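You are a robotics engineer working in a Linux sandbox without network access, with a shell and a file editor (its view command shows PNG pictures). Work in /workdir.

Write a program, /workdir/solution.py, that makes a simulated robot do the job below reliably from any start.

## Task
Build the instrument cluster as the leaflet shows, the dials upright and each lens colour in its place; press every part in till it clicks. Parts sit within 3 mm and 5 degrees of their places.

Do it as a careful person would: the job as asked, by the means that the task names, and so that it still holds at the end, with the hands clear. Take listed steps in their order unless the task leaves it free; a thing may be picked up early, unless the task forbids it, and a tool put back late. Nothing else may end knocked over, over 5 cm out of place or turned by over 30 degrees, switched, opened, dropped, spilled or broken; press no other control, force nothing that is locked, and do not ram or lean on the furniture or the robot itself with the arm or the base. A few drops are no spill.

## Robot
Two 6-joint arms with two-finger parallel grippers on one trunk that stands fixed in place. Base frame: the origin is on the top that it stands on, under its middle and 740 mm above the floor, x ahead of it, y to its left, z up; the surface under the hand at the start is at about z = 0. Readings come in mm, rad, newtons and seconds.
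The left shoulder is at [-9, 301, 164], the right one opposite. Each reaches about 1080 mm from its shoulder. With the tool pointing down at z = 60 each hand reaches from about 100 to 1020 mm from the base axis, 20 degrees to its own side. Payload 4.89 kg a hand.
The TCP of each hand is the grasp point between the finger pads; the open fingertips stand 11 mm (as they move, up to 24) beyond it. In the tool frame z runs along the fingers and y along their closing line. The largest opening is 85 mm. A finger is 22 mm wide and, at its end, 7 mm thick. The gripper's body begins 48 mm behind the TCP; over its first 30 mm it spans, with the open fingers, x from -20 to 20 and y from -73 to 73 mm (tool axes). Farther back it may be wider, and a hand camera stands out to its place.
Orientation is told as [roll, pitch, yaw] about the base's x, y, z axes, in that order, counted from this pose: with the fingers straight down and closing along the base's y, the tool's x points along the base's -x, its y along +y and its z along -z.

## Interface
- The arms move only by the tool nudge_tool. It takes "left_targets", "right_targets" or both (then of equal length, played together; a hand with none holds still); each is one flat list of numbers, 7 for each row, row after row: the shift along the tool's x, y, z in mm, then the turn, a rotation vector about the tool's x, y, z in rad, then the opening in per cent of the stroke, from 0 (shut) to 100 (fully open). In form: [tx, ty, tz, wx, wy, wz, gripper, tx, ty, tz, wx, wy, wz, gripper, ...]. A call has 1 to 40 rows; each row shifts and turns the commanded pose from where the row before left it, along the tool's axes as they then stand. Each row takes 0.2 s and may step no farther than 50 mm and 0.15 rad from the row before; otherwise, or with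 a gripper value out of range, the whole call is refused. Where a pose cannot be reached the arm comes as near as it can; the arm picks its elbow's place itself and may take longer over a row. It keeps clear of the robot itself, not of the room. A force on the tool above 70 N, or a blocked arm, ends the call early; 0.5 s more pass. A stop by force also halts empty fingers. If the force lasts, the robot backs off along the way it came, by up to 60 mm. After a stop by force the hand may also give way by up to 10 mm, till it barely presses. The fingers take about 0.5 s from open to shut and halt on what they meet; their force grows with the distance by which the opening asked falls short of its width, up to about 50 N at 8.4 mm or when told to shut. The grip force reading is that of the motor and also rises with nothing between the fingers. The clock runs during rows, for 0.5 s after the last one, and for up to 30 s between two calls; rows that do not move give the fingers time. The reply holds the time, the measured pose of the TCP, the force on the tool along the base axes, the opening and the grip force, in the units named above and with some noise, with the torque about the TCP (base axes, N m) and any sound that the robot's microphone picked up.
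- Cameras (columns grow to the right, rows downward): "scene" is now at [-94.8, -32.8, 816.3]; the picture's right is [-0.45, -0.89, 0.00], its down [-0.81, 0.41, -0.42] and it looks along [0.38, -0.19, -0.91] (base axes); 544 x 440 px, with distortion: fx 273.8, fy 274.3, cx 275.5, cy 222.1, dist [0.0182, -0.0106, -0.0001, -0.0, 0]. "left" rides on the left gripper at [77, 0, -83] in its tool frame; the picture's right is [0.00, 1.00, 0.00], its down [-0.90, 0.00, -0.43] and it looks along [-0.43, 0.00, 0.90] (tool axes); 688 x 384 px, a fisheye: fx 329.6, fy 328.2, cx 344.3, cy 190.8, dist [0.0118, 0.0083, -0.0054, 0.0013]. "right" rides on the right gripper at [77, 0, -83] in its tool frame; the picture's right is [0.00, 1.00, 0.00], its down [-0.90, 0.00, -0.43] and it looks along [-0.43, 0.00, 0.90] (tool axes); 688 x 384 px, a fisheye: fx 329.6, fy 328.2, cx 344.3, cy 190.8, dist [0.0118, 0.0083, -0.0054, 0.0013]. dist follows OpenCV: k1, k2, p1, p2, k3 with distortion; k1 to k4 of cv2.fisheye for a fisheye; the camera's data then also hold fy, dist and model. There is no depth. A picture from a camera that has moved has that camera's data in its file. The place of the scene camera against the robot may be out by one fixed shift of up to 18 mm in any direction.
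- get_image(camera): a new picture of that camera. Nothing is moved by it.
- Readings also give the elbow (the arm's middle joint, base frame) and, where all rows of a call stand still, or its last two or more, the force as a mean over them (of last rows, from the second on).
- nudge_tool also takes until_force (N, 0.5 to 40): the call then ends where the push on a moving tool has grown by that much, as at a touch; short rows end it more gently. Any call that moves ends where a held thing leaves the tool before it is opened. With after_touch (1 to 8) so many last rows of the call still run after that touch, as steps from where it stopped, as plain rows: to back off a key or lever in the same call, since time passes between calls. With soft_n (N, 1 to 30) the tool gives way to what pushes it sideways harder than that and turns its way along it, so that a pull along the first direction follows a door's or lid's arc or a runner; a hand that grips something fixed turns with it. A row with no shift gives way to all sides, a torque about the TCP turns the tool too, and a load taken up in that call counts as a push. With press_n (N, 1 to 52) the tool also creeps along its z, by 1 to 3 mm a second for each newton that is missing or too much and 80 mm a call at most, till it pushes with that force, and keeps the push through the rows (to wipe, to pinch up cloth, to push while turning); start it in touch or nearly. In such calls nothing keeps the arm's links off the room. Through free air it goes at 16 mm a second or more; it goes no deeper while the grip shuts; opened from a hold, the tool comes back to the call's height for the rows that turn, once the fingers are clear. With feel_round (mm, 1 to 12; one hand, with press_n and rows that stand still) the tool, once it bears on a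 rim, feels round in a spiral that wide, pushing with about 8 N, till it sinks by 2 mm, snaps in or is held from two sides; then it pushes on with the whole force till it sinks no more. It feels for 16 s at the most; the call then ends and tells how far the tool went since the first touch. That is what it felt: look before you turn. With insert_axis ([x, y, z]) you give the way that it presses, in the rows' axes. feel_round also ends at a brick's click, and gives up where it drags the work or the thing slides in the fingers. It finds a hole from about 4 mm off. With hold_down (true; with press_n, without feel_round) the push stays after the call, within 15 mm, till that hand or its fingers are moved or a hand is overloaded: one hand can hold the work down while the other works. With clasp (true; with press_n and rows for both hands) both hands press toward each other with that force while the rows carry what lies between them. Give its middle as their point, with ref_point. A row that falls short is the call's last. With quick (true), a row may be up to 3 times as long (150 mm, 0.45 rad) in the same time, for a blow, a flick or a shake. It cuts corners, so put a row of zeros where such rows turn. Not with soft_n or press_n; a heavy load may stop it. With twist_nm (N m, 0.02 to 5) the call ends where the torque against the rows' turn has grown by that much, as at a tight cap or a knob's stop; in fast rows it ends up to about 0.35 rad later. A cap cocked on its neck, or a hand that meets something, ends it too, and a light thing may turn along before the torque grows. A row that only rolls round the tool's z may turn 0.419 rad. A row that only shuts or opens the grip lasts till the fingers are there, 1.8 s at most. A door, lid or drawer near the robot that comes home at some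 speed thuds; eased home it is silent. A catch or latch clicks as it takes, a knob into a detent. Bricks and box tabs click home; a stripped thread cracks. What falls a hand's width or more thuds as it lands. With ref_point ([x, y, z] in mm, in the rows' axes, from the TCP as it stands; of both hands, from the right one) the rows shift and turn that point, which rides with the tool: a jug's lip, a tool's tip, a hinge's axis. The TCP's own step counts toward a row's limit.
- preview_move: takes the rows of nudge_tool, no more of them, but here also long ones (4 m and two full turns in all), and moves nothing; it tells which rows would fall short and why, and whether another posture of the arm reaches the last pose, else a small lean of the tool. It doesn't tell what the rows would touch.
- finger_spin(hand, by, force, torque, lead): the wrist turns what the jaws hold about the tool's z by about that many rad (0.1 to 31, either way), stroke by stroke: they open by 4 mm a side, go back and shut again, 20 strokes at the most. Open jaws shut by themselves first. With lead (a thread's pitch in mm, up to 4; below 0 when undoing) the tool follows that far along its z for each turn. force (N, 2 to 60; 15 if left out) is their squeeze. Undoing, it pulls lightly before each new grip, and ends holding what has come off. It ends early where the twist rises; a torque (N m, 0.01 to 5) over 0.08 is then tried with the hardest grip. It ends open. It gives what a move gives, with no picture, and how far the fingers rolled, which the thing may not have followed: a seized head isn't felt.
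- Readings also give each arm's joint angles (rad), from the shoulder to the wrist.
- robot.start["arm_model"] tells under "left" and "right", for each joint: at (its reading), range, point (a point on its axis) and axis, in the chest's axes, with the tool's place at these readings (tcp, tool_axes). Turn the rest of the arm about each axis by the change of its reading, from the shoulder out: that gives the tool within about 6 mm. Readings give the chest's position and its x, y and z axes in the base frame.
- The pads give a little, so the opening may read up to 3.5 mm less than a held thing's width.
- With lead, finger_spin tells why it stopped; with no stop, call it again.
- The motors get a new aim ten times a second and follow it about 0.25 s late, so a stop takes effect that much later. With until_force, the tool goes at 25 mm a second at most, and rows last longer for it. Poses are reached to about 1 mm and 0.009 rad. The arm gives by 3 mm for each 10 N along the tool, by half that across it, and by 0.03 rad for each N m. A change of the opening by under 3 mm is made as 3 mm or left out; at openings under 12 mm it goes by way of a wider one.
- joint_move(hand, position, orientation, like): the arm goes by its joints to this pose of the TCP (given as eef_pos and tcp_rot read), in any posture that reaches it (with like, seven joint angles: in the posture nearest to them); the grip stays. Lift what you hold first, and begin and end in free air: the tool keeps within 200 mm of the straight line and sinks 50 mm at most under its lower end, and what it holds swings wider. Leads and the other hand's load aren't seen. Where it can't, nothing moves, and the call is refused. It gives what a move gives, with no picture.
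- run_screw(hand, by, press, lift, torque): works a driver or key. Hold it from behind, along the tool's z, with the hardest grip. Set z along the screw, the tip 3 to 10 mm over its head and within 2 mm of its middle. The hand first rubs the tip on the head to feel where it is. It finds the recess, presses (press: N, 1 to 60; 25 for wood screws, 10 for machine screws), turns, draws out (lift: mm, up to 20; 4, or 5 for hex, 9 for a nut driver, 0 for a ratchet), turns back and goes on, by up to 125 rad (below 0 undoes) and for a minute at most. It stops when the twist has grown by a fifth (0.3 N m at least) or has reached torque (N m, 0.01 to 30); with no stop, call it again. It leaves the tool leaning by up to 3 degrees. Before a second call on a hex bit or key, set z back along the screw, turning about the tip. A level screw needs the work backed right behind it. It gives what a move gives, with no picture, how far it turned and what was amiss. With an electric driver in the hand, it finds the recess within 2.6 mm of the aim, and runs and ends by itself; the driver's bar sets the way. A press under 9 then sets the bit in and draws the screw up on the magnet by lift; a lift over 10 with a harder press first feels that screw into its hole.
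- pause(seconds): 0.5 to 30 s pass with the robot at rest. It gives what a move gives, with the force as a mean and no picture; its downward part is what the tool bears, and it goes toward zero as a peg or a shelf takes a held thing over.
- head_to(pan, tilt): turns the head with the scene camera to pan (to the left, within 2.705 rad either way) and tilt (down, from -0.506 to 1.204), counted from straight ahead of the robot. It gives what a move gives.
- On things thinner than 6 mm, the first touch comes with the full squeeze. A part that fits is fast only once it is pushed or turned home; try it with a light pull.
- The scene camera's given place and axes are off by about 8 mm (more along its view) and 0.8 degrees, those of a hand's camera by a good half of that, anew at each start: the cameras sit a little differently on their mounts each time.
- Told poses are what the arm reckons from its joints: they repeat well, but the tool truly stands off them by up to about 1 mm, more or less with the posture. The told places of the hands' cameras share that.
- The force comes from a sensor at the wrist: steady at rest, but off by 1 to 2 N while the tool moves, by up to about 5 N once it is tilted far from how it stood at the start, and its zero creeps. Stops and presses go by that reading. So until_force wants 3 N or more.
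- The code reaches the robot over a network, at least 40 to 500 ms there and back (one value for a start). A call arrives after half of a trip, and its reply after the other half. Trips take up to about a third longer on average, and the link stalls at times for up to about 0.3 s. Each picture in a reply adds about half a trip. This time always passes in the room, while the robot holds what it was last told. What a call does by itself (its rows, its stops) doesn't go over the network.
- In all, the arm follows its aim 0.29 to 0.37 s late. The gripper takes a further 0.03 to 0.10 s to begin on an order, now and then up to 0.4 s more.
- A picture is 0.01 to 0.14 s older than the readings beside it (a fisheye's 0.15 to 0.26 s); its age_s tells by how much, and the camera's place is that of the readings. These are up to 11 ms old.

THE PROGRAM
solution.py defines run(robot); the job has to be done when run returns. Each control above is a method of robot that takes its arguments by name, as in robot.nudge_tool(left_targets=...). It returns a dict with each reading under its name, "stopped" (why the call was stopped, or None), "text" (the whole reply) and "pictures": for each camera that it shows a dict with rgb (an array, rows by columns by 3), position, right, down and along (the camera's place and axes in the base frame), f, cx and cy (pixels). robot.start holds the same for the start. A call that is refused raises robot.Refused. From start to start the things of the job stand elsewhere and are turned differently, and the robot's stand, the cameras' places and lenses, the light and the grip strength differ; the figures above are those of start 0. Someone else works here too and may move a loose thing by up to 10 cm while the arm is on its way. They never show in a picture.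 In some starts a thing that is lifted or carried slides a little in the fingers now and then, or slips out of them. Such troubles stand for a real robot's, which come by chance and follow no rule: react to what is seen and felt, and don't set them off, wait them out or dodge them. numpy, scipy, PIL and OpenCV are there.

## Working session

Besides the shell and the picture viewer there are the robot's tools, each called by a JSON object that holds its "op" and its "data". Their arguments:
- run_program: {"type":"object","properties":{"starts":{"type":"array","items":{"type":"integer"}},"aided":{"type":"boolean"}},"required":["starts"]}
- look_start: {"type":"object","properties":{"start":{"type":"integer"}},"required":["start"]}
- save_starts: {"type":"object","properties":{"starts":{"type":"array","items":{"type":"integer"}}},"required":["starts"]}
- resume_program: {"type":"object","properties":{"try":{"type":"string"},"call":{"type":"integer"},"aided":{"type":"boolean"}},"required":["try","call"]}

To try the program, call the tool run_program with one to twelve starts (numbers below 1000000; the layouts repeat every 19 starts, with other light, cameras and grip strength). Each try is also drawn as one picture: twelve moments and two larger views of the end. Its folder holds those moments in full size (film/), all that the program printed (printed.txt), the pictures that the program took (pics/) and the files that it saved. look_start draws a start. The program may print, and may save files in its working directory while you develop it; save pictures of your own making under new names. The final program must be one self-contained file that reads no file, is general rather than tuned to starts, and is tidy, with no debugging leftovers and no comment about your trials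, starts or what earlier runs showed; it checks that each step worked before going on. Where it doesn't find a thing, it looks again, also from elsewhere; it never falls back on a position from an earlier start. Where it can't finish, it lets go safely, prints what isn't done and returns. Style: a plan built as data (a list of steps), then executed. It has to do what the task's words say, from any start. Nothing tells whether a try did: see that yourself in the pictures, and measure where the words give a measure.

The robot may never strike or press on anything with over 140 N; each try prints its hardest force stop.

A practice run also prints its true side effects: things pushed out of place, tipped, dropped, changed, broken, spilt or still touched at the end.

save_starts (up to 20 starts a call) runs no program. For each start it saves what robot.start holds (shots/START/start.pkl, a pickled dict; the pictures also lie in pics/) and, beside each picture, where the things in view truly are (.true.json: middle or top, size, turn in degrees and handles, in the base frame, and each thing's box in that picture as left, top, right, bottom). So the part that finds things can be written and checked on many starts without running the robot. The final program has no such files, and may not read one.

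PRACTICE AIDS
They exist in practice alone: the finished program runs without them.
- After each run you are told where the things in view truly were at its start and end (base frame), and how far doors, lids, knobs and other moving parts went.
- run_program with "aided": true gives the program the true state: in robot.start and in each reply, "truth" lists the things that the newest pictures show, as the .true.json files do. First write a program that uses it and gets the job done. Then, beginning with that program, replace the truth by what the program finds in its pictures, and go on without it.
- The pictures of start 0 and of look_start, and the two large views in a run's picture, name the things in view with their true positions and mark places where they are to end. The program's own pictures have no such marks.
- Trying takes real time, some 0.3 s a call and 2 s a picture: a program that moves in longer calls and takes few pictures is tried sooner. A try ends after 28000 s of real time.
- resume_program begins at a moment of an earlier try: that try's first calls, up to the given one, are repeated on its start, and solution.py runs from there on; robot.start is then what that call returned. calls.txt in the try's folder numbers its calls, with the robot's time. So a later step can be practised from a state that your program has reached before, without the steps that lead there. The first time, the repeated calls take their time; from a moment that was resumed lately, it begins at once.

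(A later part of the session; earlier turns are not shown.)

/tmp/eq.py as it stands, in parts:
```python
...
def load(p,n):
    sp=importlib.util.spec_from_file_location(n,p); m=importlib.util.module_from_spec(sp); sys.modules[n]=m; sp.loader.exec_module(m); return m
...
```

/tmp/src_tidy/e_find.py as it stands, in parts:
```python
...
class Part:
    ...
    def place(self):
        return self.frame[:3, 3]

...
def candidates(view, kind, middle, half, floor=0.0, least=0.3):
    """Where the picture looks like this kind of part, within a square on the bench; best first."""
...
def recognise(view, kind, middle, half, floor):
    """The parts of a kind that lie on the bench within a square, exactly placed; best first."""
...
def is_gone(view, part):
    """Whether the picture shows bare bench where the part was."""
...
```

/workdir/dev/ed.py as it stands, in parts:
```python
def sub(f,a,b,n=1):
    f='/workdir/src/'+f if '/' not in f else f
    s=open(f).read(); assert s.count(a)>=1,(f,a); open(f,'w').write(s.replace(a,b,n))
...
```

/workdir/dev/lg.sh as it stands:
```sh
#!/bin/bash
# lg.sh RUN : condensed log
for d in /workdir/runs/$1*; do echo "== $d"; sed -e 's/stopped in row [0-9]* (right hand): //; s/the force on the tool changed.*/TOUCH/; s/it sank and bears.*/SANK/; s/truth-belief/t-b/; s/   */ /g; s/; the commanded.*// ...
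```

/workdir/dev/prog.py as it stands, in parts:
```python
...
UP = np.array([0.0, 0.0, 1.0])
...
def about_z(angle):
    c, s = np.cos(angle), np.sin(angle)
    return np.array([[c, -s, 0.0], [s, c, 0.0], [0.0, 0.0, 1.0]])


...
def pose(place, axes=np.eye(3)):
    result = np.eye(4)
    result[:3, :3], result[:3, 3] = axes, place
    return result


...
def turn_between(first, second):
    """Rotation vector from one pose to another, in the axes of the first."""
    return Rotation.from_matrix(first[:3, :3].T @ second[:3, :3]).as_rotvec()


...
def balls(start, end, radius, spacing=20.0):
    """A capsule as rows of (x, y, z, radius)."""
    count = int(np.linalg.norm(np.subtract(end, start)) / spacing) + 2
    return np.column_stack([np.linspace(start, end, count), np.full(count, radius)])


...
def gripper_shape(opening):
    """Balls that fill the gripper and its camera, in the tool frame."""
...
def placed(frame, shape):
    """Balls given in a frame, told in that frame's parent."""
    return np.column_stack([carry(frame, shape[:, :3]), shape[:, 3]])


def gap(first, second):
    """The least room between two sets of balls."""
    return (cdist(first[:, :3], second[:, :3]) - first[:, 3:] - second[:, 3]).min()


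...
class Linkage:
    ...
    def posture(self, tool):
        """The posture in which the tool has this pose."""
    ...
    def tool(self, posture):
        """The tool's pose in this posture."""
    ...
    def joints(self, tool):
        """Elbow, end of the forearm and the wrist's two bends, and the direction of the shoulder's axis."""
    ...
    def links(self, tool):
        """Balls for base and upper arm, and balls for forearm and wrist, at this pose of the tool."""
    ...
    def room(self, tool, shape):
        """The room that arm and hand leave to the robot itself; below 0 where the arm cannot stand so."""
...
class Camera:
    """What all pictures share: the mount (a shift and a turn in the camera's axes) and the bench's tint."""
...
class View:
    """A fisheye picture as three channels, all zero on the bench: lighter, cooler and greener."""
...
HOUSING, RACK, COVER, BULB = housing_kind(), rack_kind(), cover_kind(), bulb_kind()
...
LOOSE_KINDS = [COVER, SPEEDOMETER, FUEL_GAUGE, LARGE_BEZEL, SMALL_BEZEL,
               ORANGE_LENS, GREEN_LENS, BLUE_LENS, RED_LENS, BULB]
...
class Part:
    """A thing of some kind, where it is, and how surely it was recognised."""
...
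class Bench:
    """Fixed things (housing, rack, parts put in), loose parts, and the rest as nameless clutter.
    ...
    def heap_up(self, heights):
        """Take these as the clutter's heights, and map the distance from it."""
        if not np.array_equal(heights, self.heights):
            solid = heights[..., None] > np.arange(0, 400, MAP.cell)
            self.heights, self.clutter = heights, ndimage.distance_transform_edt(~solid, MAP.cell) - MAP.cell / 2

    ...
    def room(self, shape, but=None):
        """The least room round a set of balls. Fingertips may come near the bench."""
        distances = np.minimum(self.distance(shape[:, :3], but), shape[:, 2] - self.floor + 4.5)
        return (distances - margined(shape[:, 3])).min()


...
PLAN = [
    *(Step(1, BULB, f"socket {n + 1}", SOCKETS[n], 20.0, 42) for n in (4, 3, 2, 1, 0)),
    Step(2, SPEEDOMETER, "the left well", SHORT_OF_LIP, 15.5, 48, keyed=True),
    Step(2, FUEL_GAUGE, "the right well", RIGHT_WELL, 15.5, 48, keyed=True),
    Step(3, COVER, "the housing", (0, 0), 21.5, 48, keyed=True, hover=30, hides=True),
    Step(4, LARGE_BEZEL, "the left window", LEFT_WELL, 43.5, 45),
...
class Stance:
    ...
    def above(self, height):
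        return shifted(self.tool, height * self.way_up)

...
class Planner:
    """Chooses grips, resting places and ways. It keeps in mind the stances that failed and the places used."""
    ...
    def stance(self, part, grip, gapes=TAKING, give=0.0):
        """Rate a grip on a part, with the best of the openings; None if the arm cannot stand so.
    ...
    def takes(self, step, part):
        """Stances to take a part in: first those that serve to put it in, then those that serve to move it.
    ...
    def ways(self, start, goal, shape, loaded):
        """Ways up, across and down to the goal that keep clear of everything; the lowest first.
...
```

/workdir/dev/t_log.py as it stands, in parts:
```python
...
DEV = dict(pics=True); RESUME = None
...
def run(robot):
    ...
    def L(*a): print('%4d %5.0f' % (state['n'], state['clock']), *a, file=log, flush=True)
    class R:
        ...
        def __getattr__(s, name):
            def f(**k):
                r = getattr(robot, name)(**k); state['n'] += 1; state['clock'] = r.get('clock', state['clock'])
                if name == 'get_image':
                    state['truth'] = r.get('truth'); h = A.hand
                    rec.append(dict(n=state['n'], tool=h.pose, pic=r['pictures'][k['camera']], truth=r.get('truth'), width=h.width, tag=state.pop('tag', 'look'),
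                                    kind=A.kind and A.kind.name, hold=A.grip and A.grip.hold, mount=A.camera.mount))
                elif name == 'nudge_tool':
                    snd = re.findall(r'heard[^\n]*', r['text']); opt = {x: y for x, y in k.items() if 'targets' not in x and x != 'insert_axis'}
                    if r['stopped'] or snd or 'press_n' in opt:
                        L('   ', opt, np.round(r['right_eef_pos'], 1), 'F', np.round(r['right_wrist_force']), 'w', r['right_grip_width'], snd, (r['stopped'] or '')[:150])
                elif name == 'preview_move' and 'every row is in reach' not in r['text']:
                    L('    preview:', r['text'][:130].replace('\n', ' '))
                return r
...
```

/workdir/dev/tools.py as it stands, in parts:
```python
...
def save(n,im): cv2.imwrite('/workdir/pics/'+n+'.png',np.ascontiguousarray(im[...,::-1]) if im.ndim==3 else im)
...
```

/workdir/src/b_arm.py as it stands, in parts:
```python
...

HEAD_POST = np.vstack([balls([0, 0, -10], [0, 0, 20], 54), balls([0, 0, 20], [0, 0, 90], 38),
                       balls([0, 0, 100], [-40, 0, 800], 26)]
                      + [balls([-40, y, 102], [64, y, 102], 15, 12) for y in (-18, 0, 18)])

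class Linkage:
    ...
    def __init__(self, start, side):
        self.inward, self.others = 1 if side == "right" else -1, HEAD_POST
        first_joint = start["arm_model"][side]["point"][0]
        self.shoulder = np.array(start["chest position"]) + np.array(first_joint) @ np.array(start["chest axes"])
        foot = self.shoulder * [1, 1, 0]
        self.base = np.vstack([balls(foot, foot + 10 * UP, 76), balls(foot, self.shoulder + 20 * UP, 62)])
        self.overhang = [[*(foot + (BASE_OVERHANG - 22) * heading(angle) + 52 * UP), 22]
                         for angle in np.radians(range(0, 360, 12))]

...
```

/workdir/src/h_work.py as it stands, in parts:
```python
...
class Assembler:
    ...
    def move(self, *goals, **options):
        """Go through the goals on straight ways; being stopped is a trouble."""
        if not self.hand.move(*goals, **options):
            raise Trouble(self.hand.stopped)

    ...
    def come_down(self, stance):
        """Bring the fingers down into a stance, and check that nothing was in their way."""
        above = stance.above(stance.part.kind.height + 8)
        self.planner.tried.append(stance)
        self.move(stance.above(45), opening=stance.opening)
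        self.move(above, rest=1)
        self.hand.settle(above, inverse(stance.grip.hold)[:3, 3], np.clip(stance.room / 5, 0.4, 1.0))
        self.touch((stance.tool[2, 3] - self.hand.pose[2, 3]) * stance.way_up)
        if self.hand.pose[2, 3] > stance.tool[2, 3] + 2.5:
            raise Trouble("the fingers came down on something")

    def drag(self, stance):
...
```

{"op": "resume_program", "data": {"try": "056_start127", "call": 249, "aided": true}}

```text
start 127: the program ran to its end; ended at 863 s after 291 calls; force stops 0; side effects: none; picture: runs/059_start127/film.png
truly, at the start (base frame, mm): warning bulb middle [158.0, -248.0, 6.0], turned 8.0 degrees; warning bulb middle [403.0, -330.0, 6.0], turned 174.0 degrees; warning bulb middle [460.0, -362.0, 6.0], turned 39.0 degrees; warning bulb middle [174.0, -388.0, 6.0], turned 174.0 degrees; warning bulb middle [252.0, -516.0, 6.0], turned 109.0 degrees; speedometer middle [338.0, -58.0, 13.0], turned -179.0 degrees; fuel gauge middle [227.0, -69.0, 13.0], turned 25.0 degrees; cluster cover middle [337.0, -470.0, 20.0], turned -87.0 degrees; large bezel middle [433.0, -127.0, 7.0], turned 111.0 degrees; small bezel middle [470.0, 23.0, 7.0], turned 119.0 degrees; orange lens middle [62.0, -251.0, 8.0], turned 86.0 degrees; green lens middle [103.0, -318.0, 8.0], turned 137.0 degrees; blue lens middle [452.0, -299.0, 8.0], turned 103.0 degrees; red lens middle [434.0, -245.0, 8.0], turned 75.0 degrees; orange lens middle [439.0, -413.0, 8.0], turned -31.0 degrees; clutch spring middle [285.0, -741.0, 12.0], turned -90.0 degrees
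truly, at the end (base frame, mm): warning bulb middle [307.0, -287.0, 32.0], turned 61.0 degrees; warning bulb middle [307.0, -319.0, 32.0], turned 58.0 degrees; warning bulb middle [307.0, -223.0, 32.0], turned 64.0 degrees; warning bulb middle [134.0, -356.0, 6.0], turned -130.0 degrees; warning bulb middle [307.0, -255.0, 32.0], turned 61.0 degrees; speedometer middle [338.0, -58.0, 13.0], turned -179.0 degrees; fuel gauge middle [227.0, -69.0, 13.0], turned 25.0 degrees; cluster cover middle [337.0, -470.0, 20.0], turned -87.0 degrees; large bezel middle [433.0, -127.0, 7.0], turned 111.0 degrees; small bezel middle [470.0, 23.0, 7.0], turned 119.0 degrees; orange lens middle [62.0, -251.0, 8.0], turned 86.0 degrees; blue lens middle [452.0, -299.0, 8.0], turned 103.0 degrees; red lens middle [434.0, -245.0, 8.0], turned 75.0 degrees; orange lens middle [439.0, -413.0, 8.0], turned -31.0 degrees; footrest washer middle [398.0, 195.0, 12.0], turned -90.0 degrees; oversize nut middle [313.0, 205.0, 8.0], turned -50.0 degrees
The bulb for socket 1: the hand cannot get at it.
The bulb for socket 1: it is never where it was seen.
The bulb for socket 1: it is never where it was seen.
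The bulb for socket 1: the hand cannot get at it.
Stopped: the bulb would not go into socket 1.
Not done: the bulb is not in socket 1.
calls 540 clock 862.5 cpu 92
```

```bash
cd /workdir; dev/lg.sh 059 | cut -c1-220 | head -50; python3 - <<'E'
import pickle
S=pickle.load(open('/workdir/runs/056_start127/states.pkl','rb'))
for n in (196,249):
    s=S[n]; print(n,[(k,f[:2,3].round(),round(sc,2)) for k,f,sc in s['loose']+s['hints'] if k=='bulb'])
E
```

```text
== /workdir/runs/059_start127
 249 0 STEP bulb socket 1
 249 0 SAY The bulb for socket 1: the hand cannot get at it.
 252 461 preview: right hand would fall short: row 39, 40 (row 39: the arm would meet the robot's body; short by 23.0 mm and 0.0 rad; no clear postu
 253 461 preview: right hand would fall short: row 39, 40 (row 39: the arm would meet the robot's body; short by 23.0 mm and 0.0 rad; no clear postu
   (3 previews)
 270 487 SURVEY
 312 553 preview: right hand would fall short: row 11, 12, 13, 14, 15 (row 11: the arm would meet the robot's body; short by 15.0 mm and 0.052 rad; 
 313 553 preview: right hand would fall short: row 11, 12, 13, 14, 15 (row 11: the arm would meet the robot's body; short by 15.0 mm and 0.052 rad; 
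   (24 previews)
 352 592 SAY The bulb for socket 1: it is never where it was seen.
 362 609 SURVEY
 404 671 preview: right hand would fall short: row 11, 12, 13, 15 (row 11: the arm would meet the robot's body; short by 5.0 mm and 0.017 rad; no cl
 405 671 preview: right hand would fall short: row 11, 12, 13, 15 (row 11: the arm would meet the robot's body; short by 5.0 mm and 0.017 rad; no cl
   (21 previews)
 448 729 SAY The bulb for socket 1: it is never where it was seen.
 466 768 SURVEY
 508 832 preview: right hand would fall short: row 11, 12, 13, 15 (row 11: the arm would meet the robot's body; short by 7.0 mm and 0.035 rad; no cl
 509 832 preview: right hand would fall short: row 11, 12, 13, 15 (row 11: the arm would meet the robot's body; short by 7.0 mm and 0.035 rad; no cl
   (21 previews)
 536 857 SAY The bulb for socket 1: the hand cannot get at it.
 538 860 SAY Stopped: the bulb would not go into socket 1.
 540 862 SAY Not done: the bulb is not in socket 1.
 540 862 SAY calls 540 clock 862.5 cpu 92
196 [('bulb', array([ 134., -356.]), np.float64(0.83)), ('bulb', array([ 463., -361.]), np.float64(0.79)), ('bulb', array([ 628., -516.]), np.float64(0.5)), ('bulb', array([398., 187.]), np.float64(0.47)), ('bulb', array([410., 200.]), np.float64(0.4))]
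249 [('bulb', array([ 628., -516.]), np.float64(0.5)), ('bulb', array([398., 187.]), np.float64(0.47)), ('bulb', array([410., 200.]), np.float64(0.4))]
```

```bash
cd /workdir; grep -A26 "^ 312 " runs/059_start127/log.txt | cut -c43-175; cd dev; cat > n4.py <<'E'
from data import *
S=pickle.load(open('../runs/056_start127/states.pkl','rb'))[196]
K={k.name:k for k in LOOSE_KINDS+[HOUSING,RACK]}; b=Bench(); de=lambda ps:[Part(K[n],f,s) for n,f,s in ps]
b.floor=S['floor']; b.fixed,b.loose=de(S['fixed']),de(S['loose']); b.heap_up(S['heights'].astype(float)); LK.shoulder=S['shoulder']; LK.others=S['others']
pl=Planner(LK,b); part=[p for p in b.loose if p.kind is BULB][0]; print(part.place,np.degrees(part.yaw))
for u in itertools.islice(pl.takes(PLAN[4],part),40):
    print('az%d lean%.2f w%d edge%d room%.1f free%d sc%.1f'%(np.degrees(np.arctan2(u.tool[1,1],u.tool[0,1]))-90,u.grip.lean,u.grip.width,u.grip.edge,u.room,u.freedom,u.score),u.grip.drag,u.way_up.round(2),'look',round(LK.room(u.lookout,gripper_shape(70.))),round(LK.room(u.lookout,gripper_shape(85.))),LK.posture(u.lookout).round(2))
E
python3 n4.py
```

```text
all short: row 11, 12, 13, 14, 15 (row 11: the arm would meet the robot's body; short by 15.0 mm and 0.052 rad; 
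all short: row 11, 12, 13, 14, 15 (row 11: the arm would meet the robot's body; short by 15.0 mm and 0.052 rad; 
all short: row 10, 11, 12, 13, 14, 15 (row 10: the arm would meet the robot's body; short by 3.0 mm and 0.07 rad
all short: row 11 (row 11: the arm would meet the robot's body; short by 3.0 mm and 0.087 rad; no clear posture 
all short: row 11 (row 11: the arm would meet the robot's body; short by 3.0 mm and 0.087 rad; no clear posture 
all short: row 10, 11, 12, 13 (row 10: the arm would meet the robot's body; short by 2.0 mm and 0.052 rad; no cl
all short: row 10, 11, 12, 13, 14, 15, 16, 17, 18, 19, 20, 21, 22, 23 (row 10: the arm would meet the robot's bo
all short: row 28, 29, 30, 31 (row 28: the arm would meet the robot's body; short by 17.0 mm and 0.0 rad; no cle
all short: row 9, 10, 11, 12, 13, 14 (row 9: the arm would meet the robot's body; short by 8.0 mm and 0.035 rad;
all short: row 9, 10, 11, 12, 13, 14 (row 9: the arm would meet the robot's body; short by 8.0 mm and 0.035 rad;
all short: row 10, 11, 12, 13, 14 (row 10: the arm would meet the robot's body; short by 5.0 mm and 0.105 rad; n
all short: row 9, 10, 11, 12, 13, 14 (row 9: the arm would meet the robot's body; short by 22.0 mm and 0.087 rad
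all short: row 17, 18, 19 (row 17: the arm would meet the robot's body; short by 28.0 mm and 0.0 rad; no clear p
all short: row 9 (row 9: the arm would meet the robot's body; short by 5.0 mm and 0.035 rad; no clear posture re
all short: row 9 (row 9: the arm would meet the robot's body; short by 5.0 mm and 0.035 rad; no clear posture re
all short: row 9, 10, 11 (row 9: the arm would meet the robot's body; short by 9.0 mm and 0.087 rad; no clear po
all short: row 18, 19, 20, 21, 22 (row 18: the arm would meet the robot's body; short by 2.0 mm and 0.122 rad; n
all short: row 27, 28, 29 (row 27: the arm would meet the robot's body; short by 30.0 mm and 0.0 rad; no clear p
all short: row 10, 12 (row 10: the arm would meet the robot's body; short by 9.0 mm and 0.105 rad; no clear post
all short: row 10, 12 (row 10: the arm would meet the robot's body; short by 9.0 mm and 0.105 rad; no clear post
all short: row 10, 11, 12 (row 10: the arm would meet the robot's body; short by 8.0 mm and 0.105 rad; no clear 
all short: row 16, 17, 18, 19, 20 (row 16: the arm would meet the robot's body; short by 11.0 mm and 0.035 rad; 
all short: row 16, 17, 18, 19, 20 (row 16: the arm would meet the robot's body; short by 11.0 mm and 0.035 rad; 
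all short: row 16, 17, 18, 19, 20 (row 16: the arm would meet the robot's body; short by 11.0 mm and 0.035 rad; 
 is never where it was seen.

all short: row 11, 12, 13, 15 (row 11: the arm would meet the robot's body; short by 5.0 mm and 0.017 rad; no cl
[ 134.49281844 -355.50854904    0.89920254] 139.14860640074895
az49 lean1.05 w24 edge0 room5.0 free9 sc2.0 None [1.14 1.32 1.  ] look 98 104 [ 5.0000e-01  3.9993e+02  8.1280e+01 -1.0200e+00 -3.1000e-01 -1.8000e-01]
az49 lean0.80 w24 edge0 room5.0 free7 sc2.0 None [0.67 0.78 1.  ] look 62 68 [ 4.2000e-01  3.1867e+02  8.9370e+01 -7.5000e-01 -3.1000e-01 -3.2000e-01]
az49 lean0.95 w24 edge0 room5.0 free8 sc1.9 None [0.91 1.06 1.  ] look 80 86 [ 4.7000e-01  3.6558e+02  8.4800e+01 -9.1000e-01 -3.1000e-01 -2.3000e-01]
az49 lean0.80 w24 edge1 room5.0 free7 sc0.1 None [0.67 0.78 1.  ] look 62 68 [ 4.2000e-01  3.1913e+02  8.9370e+01 -7.5000e-01 -3.1000e-01 -3.2000e-01]
az-130 lean-0.60 w24 edge1 room5.0 free0 sc-1.9 None [0.45 0.52 1.  ] look 43 47 [  0.32 251.98  93.98  -0.53  -0.29   2.68]
```

```bash
cd /workdir/dev; cat >> n4.py <<'E'
R=pickle.load(open('../runs/059_start127/rec.pkl','rb')); aim=max((r for r in R if r['n']<=311),key=lambda r:r['n'])['tool']; print(aim[:3,3])
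for u in itertools.islice(pl.takes(PLAN[4],part),2):
    for w in itertools.islice(pl.ways(aim,u.lookout,gripper_shape(70.),False),1):
        for i,t in enumerate([*w,u.above(40),u.tool]):
            inner,outer=LK.links(t); e,f,m,wr,a=LK.joints(t); h=placed(t,gripper_shape(85.))
            print(i+1,t[:3,3].round(),LK.posture(t)[[1,3,4,5]].round(2),'room',round(LK.room(t,gripper_shape(85.))),'fore',round(gap(balls(f,e,50,10),h)),'w1',round(gap(balls(f,m,50,10),h)))
E
python3 n4.py | tail -42
```

```text
[ 134.49281844 -355.50854904    0.89920254] 139.14860640074895
az49 lean1.05 w24 edge0 room5.0 free9 sc2.0 None [1.14 1.32 1.  ] look 98 104 [ 5.0000e-01  3.9993e+02  8.1280e+01 -1.0200e+00 -3.1000e-01 -1.8000e-01]
az49 lean0.80 w24 edge0 room5.0 free7 sc2.0 None [0.67 0.78 1.  ] look 62 68 [ 4.2000e-01  3.1867e+02  8.9370e+01 -7.5000e-01 -3.1000e-01 -3.2000e-01]
az49 lean0.95 w24 edge0 room5.0 free8 sc1.9 None [0.91 1.06 1.  ] look 80 86 [ 4.7000e-01  3.6558e+02  8.4800e+01 -9.1000e-01 -3.1000e-01 -2.3000e-01]
az49 lean0.80 w24 edge1 room5.0 free7 sc0.1 None [0.67 0.78 1.  ] look 62 68 [ 4.2000e-01  3.1913e+02  8.9370e+01 -7.5000e-01 -3.1000e-01 -3.2000e-01]
az-130 lean-0.60 w24 edge1 room5.0 free0 sc-1.9 None [0.45 0.52 1.  ] look 43 47 [  0.32 251.98  93.98  -0.53  -0.29   2.68]
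[ 208.2 -268.8   83.1]
1 [ 208. -269.   83.] [ 3.9838e+02 -1.0100e+00 -3.1000e-01 -1.9000e-01] room 104 fore 75 w1 54
2 [ 208. -269.   83.] [ 3.9838e+02 -1.0100e+00 -3.1000e-01 -1.9000e-01] room 104 fore 75 w1 54
3 [ 209. -269.   83.] [ 3.9993e+02 -1.0200e+00 -3.1000e-01 -1.8000e-01] room 104 fore 75 w1 54
4 [ 209. -269.   83.] [ 3.9993e+02 -1.0200e+00 -3.1000e-01 -1.8000e-01] room 104 fore 75 w1 54
5 [ 209. -269.   81.] [ 3.9993e+02 -1.0200e+00 -3.1000e-01 -1.8000e-01] room 104 fore 75 w1 54
6 [ 189. -292.   64.] [ 3.6775e+02 -1.0200e+00 -3.3000e-01 -2.0000e-01] room 71 fore 72 w1 54
7 [ 144. -345.   24.] [ 2.9249e+02 -1.0000e+00 -4.1000e-01 -2.5000e-01] room 13 fore 60 w1 51
1 [ 208. -269.   84.] [ 3.9838e+02 -1.0100e+00 -3.1000e-01 -1.9000e-01] room 104 fore 75 w1 54
2 [ 208. -269.   84.] [ 3.9838e+02 -1.0100e+00 -3.1000e-01 -1.9000e-01] room 104 fore 75 w1 54
3 [ 199. -280.   87.] [ 3.7181e+02 -9.3000e-01 -3.1000e-01 -2.3000e-01] room 91 fore 73 w1 54
4 [ 191. -290.   89.] [ 3.4524e+02 -8.4000e-01 -3.1000e-01 -2.7000e-01] room 79 fore 71 w1 54
5 [ 183. -299.   89.] [ 3.1867e+02 -7.5000e-01 -3.1000e-01 -3.2000e-01] room 68 fore 69 w1 54
6 [ 183. -299.   89.] [ 3.1867e+02 -7.5000e-01 -3.1000e-01 -3.2000e-01] room 68 fore 69 w1 54
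7 [ 183. -299.   89.] [ 3.1867e+02 -7.5000e-01 -3.1000e-01 -3.2000e-01] room 68 fore 69 w1 54
8 [ 168. -317.   67.] [293.5   -0.74  -0.33  -0.34] room 39 fore 65 w1 54
9 [ 141. -348.   27.] [247.56  -0.72  -0.38  -0.4 ] room 10 fore 57 w1 51
```

```bash
cd /workdir/dev; sed -n 128,164p ../src/e_find.py; cat >> n4.py <<'E'
cam=Camera(); cam.mount,cam.tints=S['cam']; ims=[]
for n in (311,403,507):
    r=max((r for r in R if r['n']<=n),key=lambda r:r['n']); tool=r['tool']
    v=View(r['pic'],tool,cam,np.vstack([*LK.links(tool),LK.others,placed(tool,gripper_shape(round(r['width'])))]))
    print(r['n'],v.place.round(),[(p.place.round(),round(p.score,2)) for p in candidates(v,BULB,part.place,110,b.floor,0.1)][:3],[(p.place.round(),round(p.score,2)) for p in recognise(v,BULB,part.place,110,b.floor)],is_gone(v,part))
    im=r['pic']['rgb'].copy(); im[v.clear==0]//=2; ims.append(up(im))
save(tile(ims[:2],2),'a')
E
python3 n4.py | tail -3; grep -n "def save" -A5 tools.py
```

```text
    rays = circle(360)[:, None] * np.linspace(0.2, 0.7, 14)[:, None] * dial.kind.radius
    channels, clear = view.sample(view.project(carry(dial.frame, np.insert(rays, 2, 26.0, 2))))
    redness = channels @ [0, -0.5, -1]
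    redness = ndimage.gaussian_filter1d(((redness - np.median(redness)) * clear).mean(1), 1.5, mode="wrap")
    near = redness.argmax() + np.arange(-12, 13)
    weights = np.maximum(redness[near % 360] - 0.4 * redness.max(), 1e-9)
    return np.radians(near @ weights / weights.sum()), redness.max()


def recognise(view, kind, middle, half, floor):
    """The parts of a kind that lie on the bench within a square, exactly placed; best first."""
    parts = []
    steeply_seen = [part for part in candidates(view, kind, middle, half, floor)
                    if apart(part.place, view.place) < 1.25 * (view.place[2] - floor)]
    for part in steeply_seen[:8]:
        first_span = max(5, round(1700 / np.linalg.norm(part.place - view.place)))
        part.score = (part.score * refine(part, [view], (first_span, 4, 3, 2))) ** kind.strictness
        around, clear = view.sample(view.project(part.place + (circle(48) * (kind.radius + 10)) @ np.eye(2, 3))[None])
        on_bench = shade("bench", around[clear]).sum() > 0.3 * clear.sum()
        if kind.needle:
            angle, redness = needle(view, part)
            part.frame = pose(part.place, about_z(angle - kind.needle))
            part.score *= ramp(redness, 0.02, 0.05)
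        if on_bench and part.score > 0.4:
            parts.append(part)
    return sorted(parts, key=lambda part: -part.score)


def is_gone(view, part):
    """Whether the picture shows bare bench where the part was."""
    u, v = np.mgrid[-1:1:21j, -1:1:21j] * part.kind.radius
    inside = part.kind.patches[0][1](u, v)
    points = np.column_stack([u[inside], v[inside], np.full(inside.sum(), part.kind.level)])
    channels, clear = view.sample(view.project(carry(part.frame, points))[None])
    return clear.mean() > 0.5 and shade("bench", channels[clear]).mean() > 0.85


311 [ 229. -246.  188.] [(array([ 137., -355.,    1.]), np.float64(0.23)), (array([ 120., -267.,    1.]), np.float64(0.22)), (array([ 222., -353.,    1.]), np.float64(0.22))] [] False
403 [ 228. -244.  187.] [(array([ 223., -351.,    1.]), np.float64(0.22)), (array([ 121., -265.,    1.]), np.float64(0.22)), (array([ 142., -367.,    1.]), np.float64(0.19))] [] False
507 [ 227. -245.  187.] [(array([ 137., -355.,    1.]), np.float64(0.22)), (array([ 119., -268.,    1.]), np.float64(0.22)), (array([ 222., -352.,    1.]), np.float64(0.22))] [] False
30:def save(n,im): cv2.imwrite('/workdir/pics/'+n+'.png',np.ascontiguousarray(im[...,::-1]) if im.ndim==3 else im)
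31-def grid(ims,n):
32-    ims=list(ims)
33-    while len(ims)%n: ims.append(ims[0]*0)
34-    return np.vstack([np.hstack(ims[i:i+n]) for i in range(0,len(ims),n)])Traceback (most recent call last):
  File "/workdir/dev/n4.py", line 20, in <module>
    save(tile(ims[:2],2),'a')
    ~~~~^^^^^^^^^^^^^^^^^^^^^
  File "/workdir/dev/tools.py", line 30, in save
    def save(n,im): cv2.imwrite('/workdir/pics/'+n+'.png',np.ascontiguousarray(im[...,::-1]) if im.ndim==3 else im)
                                ~~~~~~~~~~~~~~~~^~
numpy._core._exceptions._UFuncNoLoopError: ufunc 'add' did not contain a loop with signature matching types (dtype('<U14'), dtype('uint8')) -> None
```

```bash
cd /workdir/dev; sed -i "s/save(tile(ims\[:2\],2),'a')/save('a',tile(ims[:2],2))/" n4.py; python3 n4.py >/dev/null
```

```text
(no output)
```

View /workdir/pics/a.png

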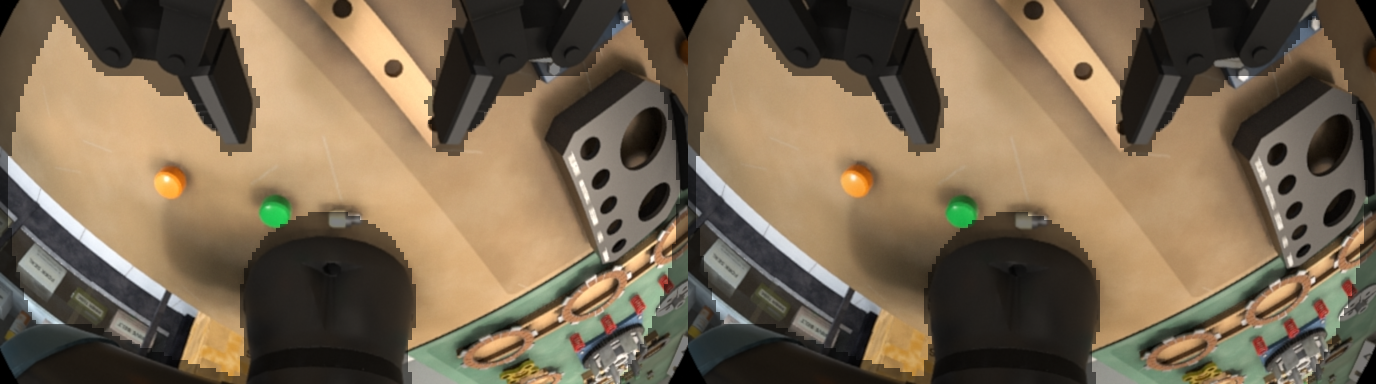

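```bash
cd /workdir/dev; python3 - <<'E'
from ed import *
sub('b_arm.py','''        self.base = np.vstack([balls(foot, foot + 10 * UP, 76), balls(foot, self.shoulder + 20 * UP, 62)])
''','''        self.base = np.vstack([[*(foot + 25 * UP), 76], balls(foot + 25 * UP, self.shoulder + 20 * UP, 62)])
''')
sub('b_arm.py','''HEAD_POST = np.vstack([balls([0, 0, -10], [0, 0, 20], 54), balls([0, 0, 20], [0, 0, 90], 38),
                       balls([0, 0, 100], [-40, 0, 800], 26)]
''','''HEAD_POST = np.vstack([[0, 0, 20, 54], balls([0, 0, 20], [0, 0, 90], 38), balls([0, 0, 100], [-40, 0, 800], 26)]
''')
E
./build.sh; sed -i "s/LK.others=S\['others'\]/LK.others=np.vstack([HEAD_POST,S['others'][len(HEAD_POST)+2:]])/" n4.py; python3 n4.py | tail -3; cd ..; dev/resume.sh 056_start127 249 5
```

```text
2022 solution.py
311 [ 229. -246.  188.] [(array([ 133., -357.,    1.]), np.float64(0.94)), (array([ 120., -267.,    1.]), np.float64(0.22)), (array([ 222., -353.,    1.]), np.float64(0.22))] [(array([ 133., -359.,    1.]), np.float64(0.72))] False
403 [ 228. -244.  187.] [(array([ 133., -355.,    1.]), np.float64(0.95)), (array([ 223., -351.,    1.]), np.float64(0.22)), (array([ 121., -265.,    1.]), np.float64(0.22))] [(array([ 135., -355.,    1.]), np.float64(0.72))] False
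507 [ 227. -245.  187.] [(array([ 133., -357.,    1.]), np.float64(0.94)), (array([ 119., -268.,    1.]), np.float64(0.22)), (array([ 222., -352.,    1.]), np.float64(0.22))] [(array([ 135., -355.,    1.]), np.float64(0.77))] False
2133 solution.py
```

View /workdir/pics/a.png

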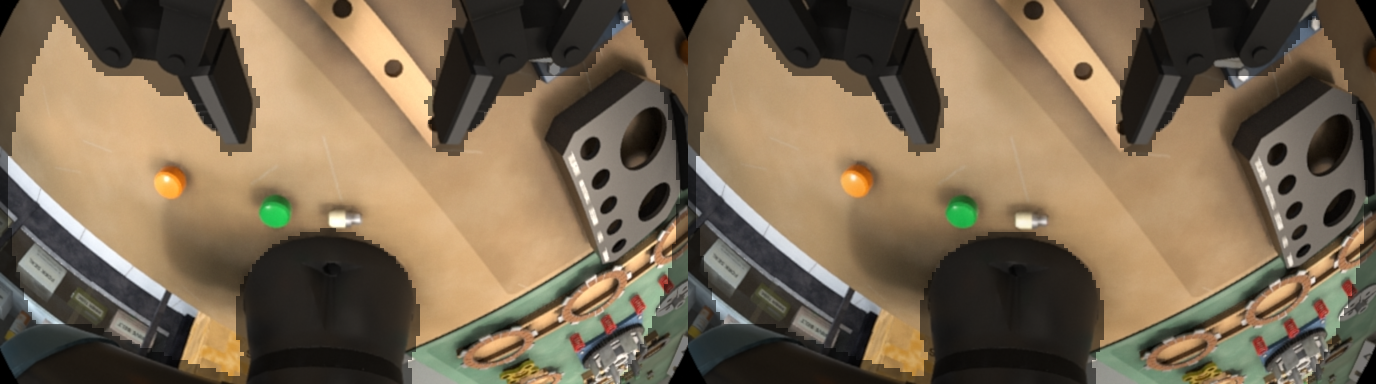

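{"op": "resume_program", "data": {"try": "056_start127", "call": 249, "aided": true}}

```text
start 127: the program ran to its end; ended at 872 s after 287 calls; force stops 0; side effects: none; picture: runs/060_start127/film.png
truly, at the start (base frame, mm): warning bulb middle [158.0, -248.0, 6.0], turned 8.0 degrees; warning bulb middle [403.0, -330.0, 6.0], turned 174.0 degrees; warning bulb middle [460.0, -362.0, 6.0], turned 39.0 degrees; warning bulb middle [174.0, -388.0, 6.0], turned 174.0 degrees; warning bulb middle [252.0, -516.0, 6.0], turned 109.0 degrees; speedometer middle [338.0, -58.0, 13.0], turned -179.0 degrees; fuel gauge middle [227.0, -69.0, 13.0], turned 25.0 degrees; cluster cover middle [337.0, -470.0, 20.0], turned -87.0 degrees; large bezel middle [433.0, -127.0, 7.0], turned 111.0 degrees; small bezel middle [470.0, 23.0, 7.0], turned 119.0 degrees; orange lens middle [62.0, -251.0, 8.0], turned 86.0 degrees; green lens middle [103.0, -318.0, 8.0], turned 137.0 degrees; blue lens middle [452.0, -299.0, 8.0], turned 103.0 degrees; red lens middle [434.0, -245.0, 8.0], turned 75.0 degrees; orange lens middle [439.0, -413.0, 8.0], turned -31.0 degrees; clutch spring middle [285.0, -741.0, 12.0], turned -90.0 degrees
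truly, at the end (base frame, mm): warning bulb middle [307.0, -287.0, 32.0], turned 61.0 degrees; warning bulb middle [307.0, -319.0, 32.0], turned 58.0 degrees; warning bulb middle [307.0, -223.0, 32.0], turned 64.0 degrees; warning bulb middle [307.0, -191.0, 32.0], turned -70.0 degrees; warning bulb middle [307.0, -255.0, 32.0], turned 61.0 degrees; speedometer middle [338.0, -58.0, 13.0], turned -179.0 degrees; fuel gauge middle [227.0, -69.0, 13.0], turned 25.0 degrees; cluster cover middle [337.0, -470.0, 20.0], turned -87.0 degrees; large bezel middle [433.0, -127.0, 7.0], turned 111.0 degrees; small bezel middle [470.0, 23.0, 7.0], turned 119.0 degrees; orange lens middle [62.0, -251.0, 8.0], turned 86.0 degrees; green lens middle [103.0, -318.0, 8.0], turned 137.0 degrees; blue lens middle [452.0, -299.0, 8.0], turned 103.0 degrees; red lens middle [434.0, -245.0, 8.0], turned 75.0 degrees; orange lens middle [439.0, -413.0, 8.0], turned -31.0 degrees; footrest nut middle [313.0, 85.0, 7.0], turned -90.0 degrees
The bulb for socket 1: the hand cannot get at it.
The bulb for socket 1: the fingers came down on something.
The bulb for socket 1: the hand cannot get at it.
The bulb for socket 1: the fingers came down on something.
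The bulb for socket 1: the hand cannot get at it.
calls 536 clock 872.4 cpu 83
```

```bash
cd /workdir; dev/lg.sh 060 | cut -c1-200 | head -50
```

```text
== /workdir/runs/060_start127
 249 0 STEP bulb socket 1
 249 0 SAY The bulb for socket 1: the hand cannot get at it.
 252 461 preview: right hand would fall short: row 39, 40 (row 39: the arm would meet the robot's body; short by 23.0 mm and 0.0 rad; no clear postu
 253 461 preview: right hand would fall short: row 39, 40 (row 39: the arm would meet the robot's body; short by 23.0 mm and 0.0 rad; no clear postu
   (3 previews)
 270 487 SURVEY
 311 553 take at [ 134 -356 1] az49 lean1.05 w24 fit0 edge0 room5.0 free9 score 0.80
 314 560 SAY The bulb for socket 1: the fingers came down on something.
 315 560 preview: right hand would fall short: row 1 (row 1: the arm would meet the robot's body; short by 30.0 mm and 0.0 rad; no clear posture rea
 318 562 preview: right hand would fall short: row 9 (row 9: the arm would meet the robot's body; short by 29.0 mm and 0.0 rad; no clear posture rea
   (13 previews)
 329 562 SAY The bulb for socket 1: the hand cannot get at it.
 348 601 SURVEY
 386 637 preview: right hand would fall short: row 23 (row 23: the arm would meet the robot's body; short by 6.0 mm and 0.0 rad; no clear posture re
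 387 637 preview: right hand would fall short: row 23 (row 23: the arm would meet the robot's body; short by 6.0 mm and 0.0 rad; no clear posture re
 391 665 take at [ 135 -356 1] az50 lean0.80 w24 fit0 edge0 room5.0 free6 score 0.74
 400 678 SAY The bulb for socket 1: the fingers came down on something.
 401 678 preview: right hand would fall short: row 1 (row 1: the arm would meet the robot's body; short by 30.0 mm and 0.0 rad; no clear posture rea
 404 680 preview: right hand would fall short: row 32 (row 32: the arm would meet the robot's body; short by 41.0 mm and 0.0 rad; no clear posture r
   (16 previews)
 418 680 SAY The bulb for socket 1: the hand cannot get at it.
 444 727 SURVEY
 482 766 preview: right hand would fall short: row 27 (row 27: the arm would meet the robot's body; short by 11.0 mm and 0.0 rad; no clear posture r
 483 766 preview: right hand would fall short: row 27 (row 27: the arm would meet the robot's body; short by 11.0 mm and 0.0 rad; no clear posture r
   (3 previews)
 488 790 take at [ 135 -356 1] az49 lean1.05 w24 fit0 edge0 room5.0 free9 score 0.76
 491 798 down miss [ 1.2 0.2 -0.1] bulb free9
 494 801 preview: right hand would fall short: row 1 (row 1: the arm would meet the robot's body; short by 35.0 mm and 0.0 rad; no clear posture rea
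 495 801 preview: right hand would fall short: row 1 (row 1: the arm would meet the robot's body; short by 20.0 mm and 0.0 rad; no clear posture rea
 497 803 gripped 23.9
 506 818 {'until_force': 5} [155.1 -20.2 23.9] F [-2. -0. 3.] w 23.9 [] TOUCH
 506 818 lowered at [140 -20 1] az0 lean1.05 w24 fit0 edge0 room5.0 free40 miss [ 0.1 -0.4 0.1]
 506 818 release miss [ 0.2 -0.4 0. ] F [-2. -0. 3.]
 513 827 take at [134 -21 1] az-268 lean1.05 w12 fit1 edge0 room5.0 free14 score 0.85
 517 836 down miss [0.4 0.5 0. ] bulb free14
 519 837 gripped 12.5
 529 859 {'until_force': 5} [ 316.6 -175.6 54.9] F [0. 0. 2.] w 12.5 [] TOUCH
 529 859 lowered at [ 305 -196 33] az-120 lean1.05 w12 fit1 edge0 room2.2 free40 miss [0.1 0.7 0.5]
 530 865 {'press_n': 42, 'feel_round': 4} [ 317.7 -173.5 51. ] F [-1. -1. 2.] w 12.5 ['heard: snap'] SANK
 531 866 release miss [ 0.3 0.9 -0.8] F [-1. -1. 2.]
 536 872 SAY calls 536 clock 872.4 cpu 83
```

```bash
cd /workdir/dev; python3 - <<'E'
from ed import *
sub('/workdir/dev/t_log.py',"""                    if r['stopped'] or snd or 'press_n' in opt:""","""                    if 'short' in r['text']: L('    SHORT', np.round(r['right_eef_pos'], 1), re.findall(r'[^\\n]*short[^\\n]*', r['text'])[0][:150])
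                    if r['stopped'] or snd or 'press_n' in opt:""")
sub('h_work.py','''        if self.hand.pose[2, 3] > stance.tool[2, 3] + 2.5:
            raise''','''        if self.hand.pose[2, 3] > stance.tool[2, 3] + 2.5:
            self.hand.move(stance.above(30), step=10)
            raise''')
E
cat > /tmp/x.py <<'E'
def _s(A):
    t=A.touch
    def touch(by):
        a=A.hand.aim.copy(); p=A.hand.pose.copy(); t(by); DEV['L']('  touch from',p[:3,3].round(1),'aim',a[:3,3].round(1),'by',np.round(by,1),'->',A.hand.pose[:3,3].round(1),'turn',turn_between(a,A.hand.pose).round(3))
    A.touch=touch
    A.bench.loose.append(Part(BULB,pose([134.5,-355.5,A.bench.floor],about_z(np.radians(139))),0.8))
DEV['setup']=_s
E
cd ..; dev/resume.sh 056_start127 249 5 /tmp/x.py
```

```text
2142 solution.py
```

{"op": "resume_program", "data": {"try": "056_start127", "call": 249, "aided": true}}

```text
start 127: the program ran to its end; ended at 715 s after 174 calls; force stops 0; side effects: none; picture: runs/061_start127/film.png
truly, at the start (base frame, mm): warning bulb middle [158.0, -248.0, 6.0], turned 8.0 degrees; warning bulb middle [403.0, -330.0, 6.0], turned 174.0 degrees; warning bulb middle [460.0, -362.0, 6.0], turned 39.0 degrees; warning bulb middle [174.0, -388.0, 6.0], turned 174.0 degrees; warning bulb middle [252.0, -516.0, 6.0], turned 109.0 degrees; speedometer middle [338.0, -58.0, 13.0], turned -179.0 degrees; fuel gauge middle [227.0, -69.0, 13.0], turned 25.0 degrees; cluster cover middle [337.0, -470.0, 20.0], turned -87.0 degrees; large bezel middle [433.0, -127.0, 7.0], turned 111.0 degrees; small bezel middle [470.0, 23.0, 7.0], turned 119.0 degrees; orange lens middle [62.0, -251.0, 8.0], turned 86.0 degrees; green lens middle [103.0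, -318.0, 8.0], turned 137.0 degrees; blue lens middle [452.0, -299.0, 8.0], turned 103.0 degrees; red lens middle [434.0, -245.0, 8.0], turned 75.0 degrees; orange lens middle [439.0, -413.0, 8.0], turned -31.0 degrees; clutch spring middle [285.0, -741.0, 12.0], turned -90.0 degrees
truly, at the end (base frame, mm): warning bulb middle [307.0, -287.0, 32.0], turned 61.0 degrees; warning bulb middle [307.0, -319.0, 32.0], turned 58.0 degrees; warning bulb middle [307.0, -223.0, 32.0], turned 64.0 degrees; warning bulb middle [307.0, -191.0, 32.0], turned -68.0 degrees; warning bulb middle [307.0, -255.0, 32.0], turned 61.0 degrees; speedometer middle [338.0, -58.0, 13.0], turned -179.0 degrees; fuel gauge middle [227.0, -69.0, 13.0], turned 25.0 degrees; cluster cover middle [337.0, -470.0, 20.0], turned -87.0 degrees; large bezel middle [433.0, -127.0, 7.0], turned 111.0 degrees; small bezel middle [470.0, 23.0, 7.0], turned 119.0 degrees; orange lens middle [62.0, -251.0, 8.0], turned 86.0 degrees; green lens middle [103.0, -318.0, 8.0], turned 137.0 degrees; blue lens middle [452.0, -299.0, 8.0], turned 103.0 degrees; red lens middle [434.0, -245.0, 8.0], turned 75.0 degrees; orange lens middle [439.0, -413.0, 8.0], turned -31.0 degrees; footrest nut middle [313.0, 85.0, 7.0], turned -90.0 degrees
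The bulb for socket 1: the hand cannot get at it.
The bulb for socket 1: the hand cannot get at it.
The bulb for socket 1: the hand cannot get at it.
calls 423 clock 715.0 cpu 50
```

```bash
cd /workdir; dev/lg.sh 061 | cut -c1-220 | head -50
```

```text
== /workdir/runs/061_start127
 249 0 STEP bulb socket 1
 254 466 preview: right hand would fall short: row 9 (row 9: the arm would meet the robot's body; short by 28.0 mm and 0.0 rad; no clear posture rea
 255 466 preview: right hand would fall short: row 9 (row 9: the arm would meet the robot's body; short by 28.0 mm and 0.0 rad; no clear posture rea
   (3 previews)
 256 466 SAY The bulb for socket 1: the hand cannot get at it.
 258 469 SAY The bulb for socket 1: the hand cannot get at it.
 261 472 preview: right hand would fall short: row 18, 19 (row 18: the arm would meet the robot's body; short by 24.0 mm and 0.0 rad; no clear postu
 262 472 preview: right hand would fall short: row 18, 19 (row 18: the arm would meet the robot's body; short by 24.0 mm and 0.0 rad; no clear postu
   (3 previews)
 279 496 SURVEY
 321 561 preview: right hand would fall short: row 9 (row 9: the arm would meet the robot's body; short by 28.0 mm and 0.0 rad; no clear posture rea
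 322 561 preview: right hand would fall short: row 9 (row 9: the arm would meet the robot's body; short by 28.0 mm and 0.0 rad; no clear posture rea
   (3 previews)
 323 561 SAY The bulb for socket 1: the hand cannot get at it.
 326 564 preview: right hand would fall short: row 18, 19 (row 18: the arm would meet the robot's body; short by 28.0 mm and 0.0 rad; no clear postu
 327 564 preview: right hand would fall short: row 18, 19 (row 18: the arm would meet the robot's body; short by 28.0 mm and 0.0 rad; no clear postu
   (3 previews)
 336 578 SURVEY
 377 639 take at [ 135 -356 1] az47 lean1.05 w24 fit0 edge0 room5.0 free9 score 0.76
 382 648 touch from [ 168.2 -319.3 44.6] aim [ 167.4 -319.7 43.4] by [-24.4 -26.7 -20.8] -> [ 143.9 -345.9 22.6] turn [ 0.003 -0.008 -0.005]
 382 648 down miss [-0.9 -0.7 -1.2] bulb free9
 385 651 preview: right hand would fall short: row 1 (row 1: the arm would meet the robot's body; short by 13.0 mm and 0.0 rad; another posture of t
 387 653 gripped 23.9
 395 668 {'until_force': 5} [146.4 -31.3 22.6] F [-2. -0. 0.] w 23.9 [] TOUCH
 395 668 touch from [146.5 -31.5 34.7] aim [147.7 -32. 33.8] by [ -0. -0. -16.] -> [146.4 -31.3 22.6] turn [ 0.001 0.004 -0.005]
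 395 668 lowered at [140 -20 1] az-60 lean1.05 w24 fit0 edge0 room5.0 free11 miss [-0.1 0.1 -0.1]
 395 668 release miss [-0. 0. -0.1] F [-2. -0. 0.]
 402 678 take at [137 -14 1] az31 lean1.05 w12 fit1 edge0 room5.0 free40 score 0.84
 405 684 touch from [154.9 -3.2 43.7] aim [154.8 -3.5 43.6] by [ -0. -0. -20.1] -> [155.1 -2.9 23.8] turn [ 0. -0.003 -0.005]
 405 684 down miss [0.3 0.6 0.1] bulb free40
 407 686 gripped 12.5
 416 701 {'until_force': 5} [ 316.6 -176. 60. ] F [-0. 0. 1.] w 12.5 [] TOUCH
 416 701 touch from [ 316.6 -177.1 69. ] aim [ 315.5 -176.8 69.6] by [ -0. -0. -19.] -> [ 316.6 -176. 60. ] turn [ 0.003 0.005 -0.001]
 416 701 lowered at [ 305 -196 33] az-119 lean1.05 w12 fit1 edge0 room2.2 free40 miss [0.1 0.3 5.7]
 417 708 {'press_n': 42, 'feel_round': 4} [ 317.2 -174. 52.1] F [-0. -0. 2.] w 12.5 ['heard: snap'] SANK
 418 709 release miss [-0. 0.5 0.2] F [-1. -1. 2.]
 423 715 SAY calls 423 clock 715.0 cpu 50
```

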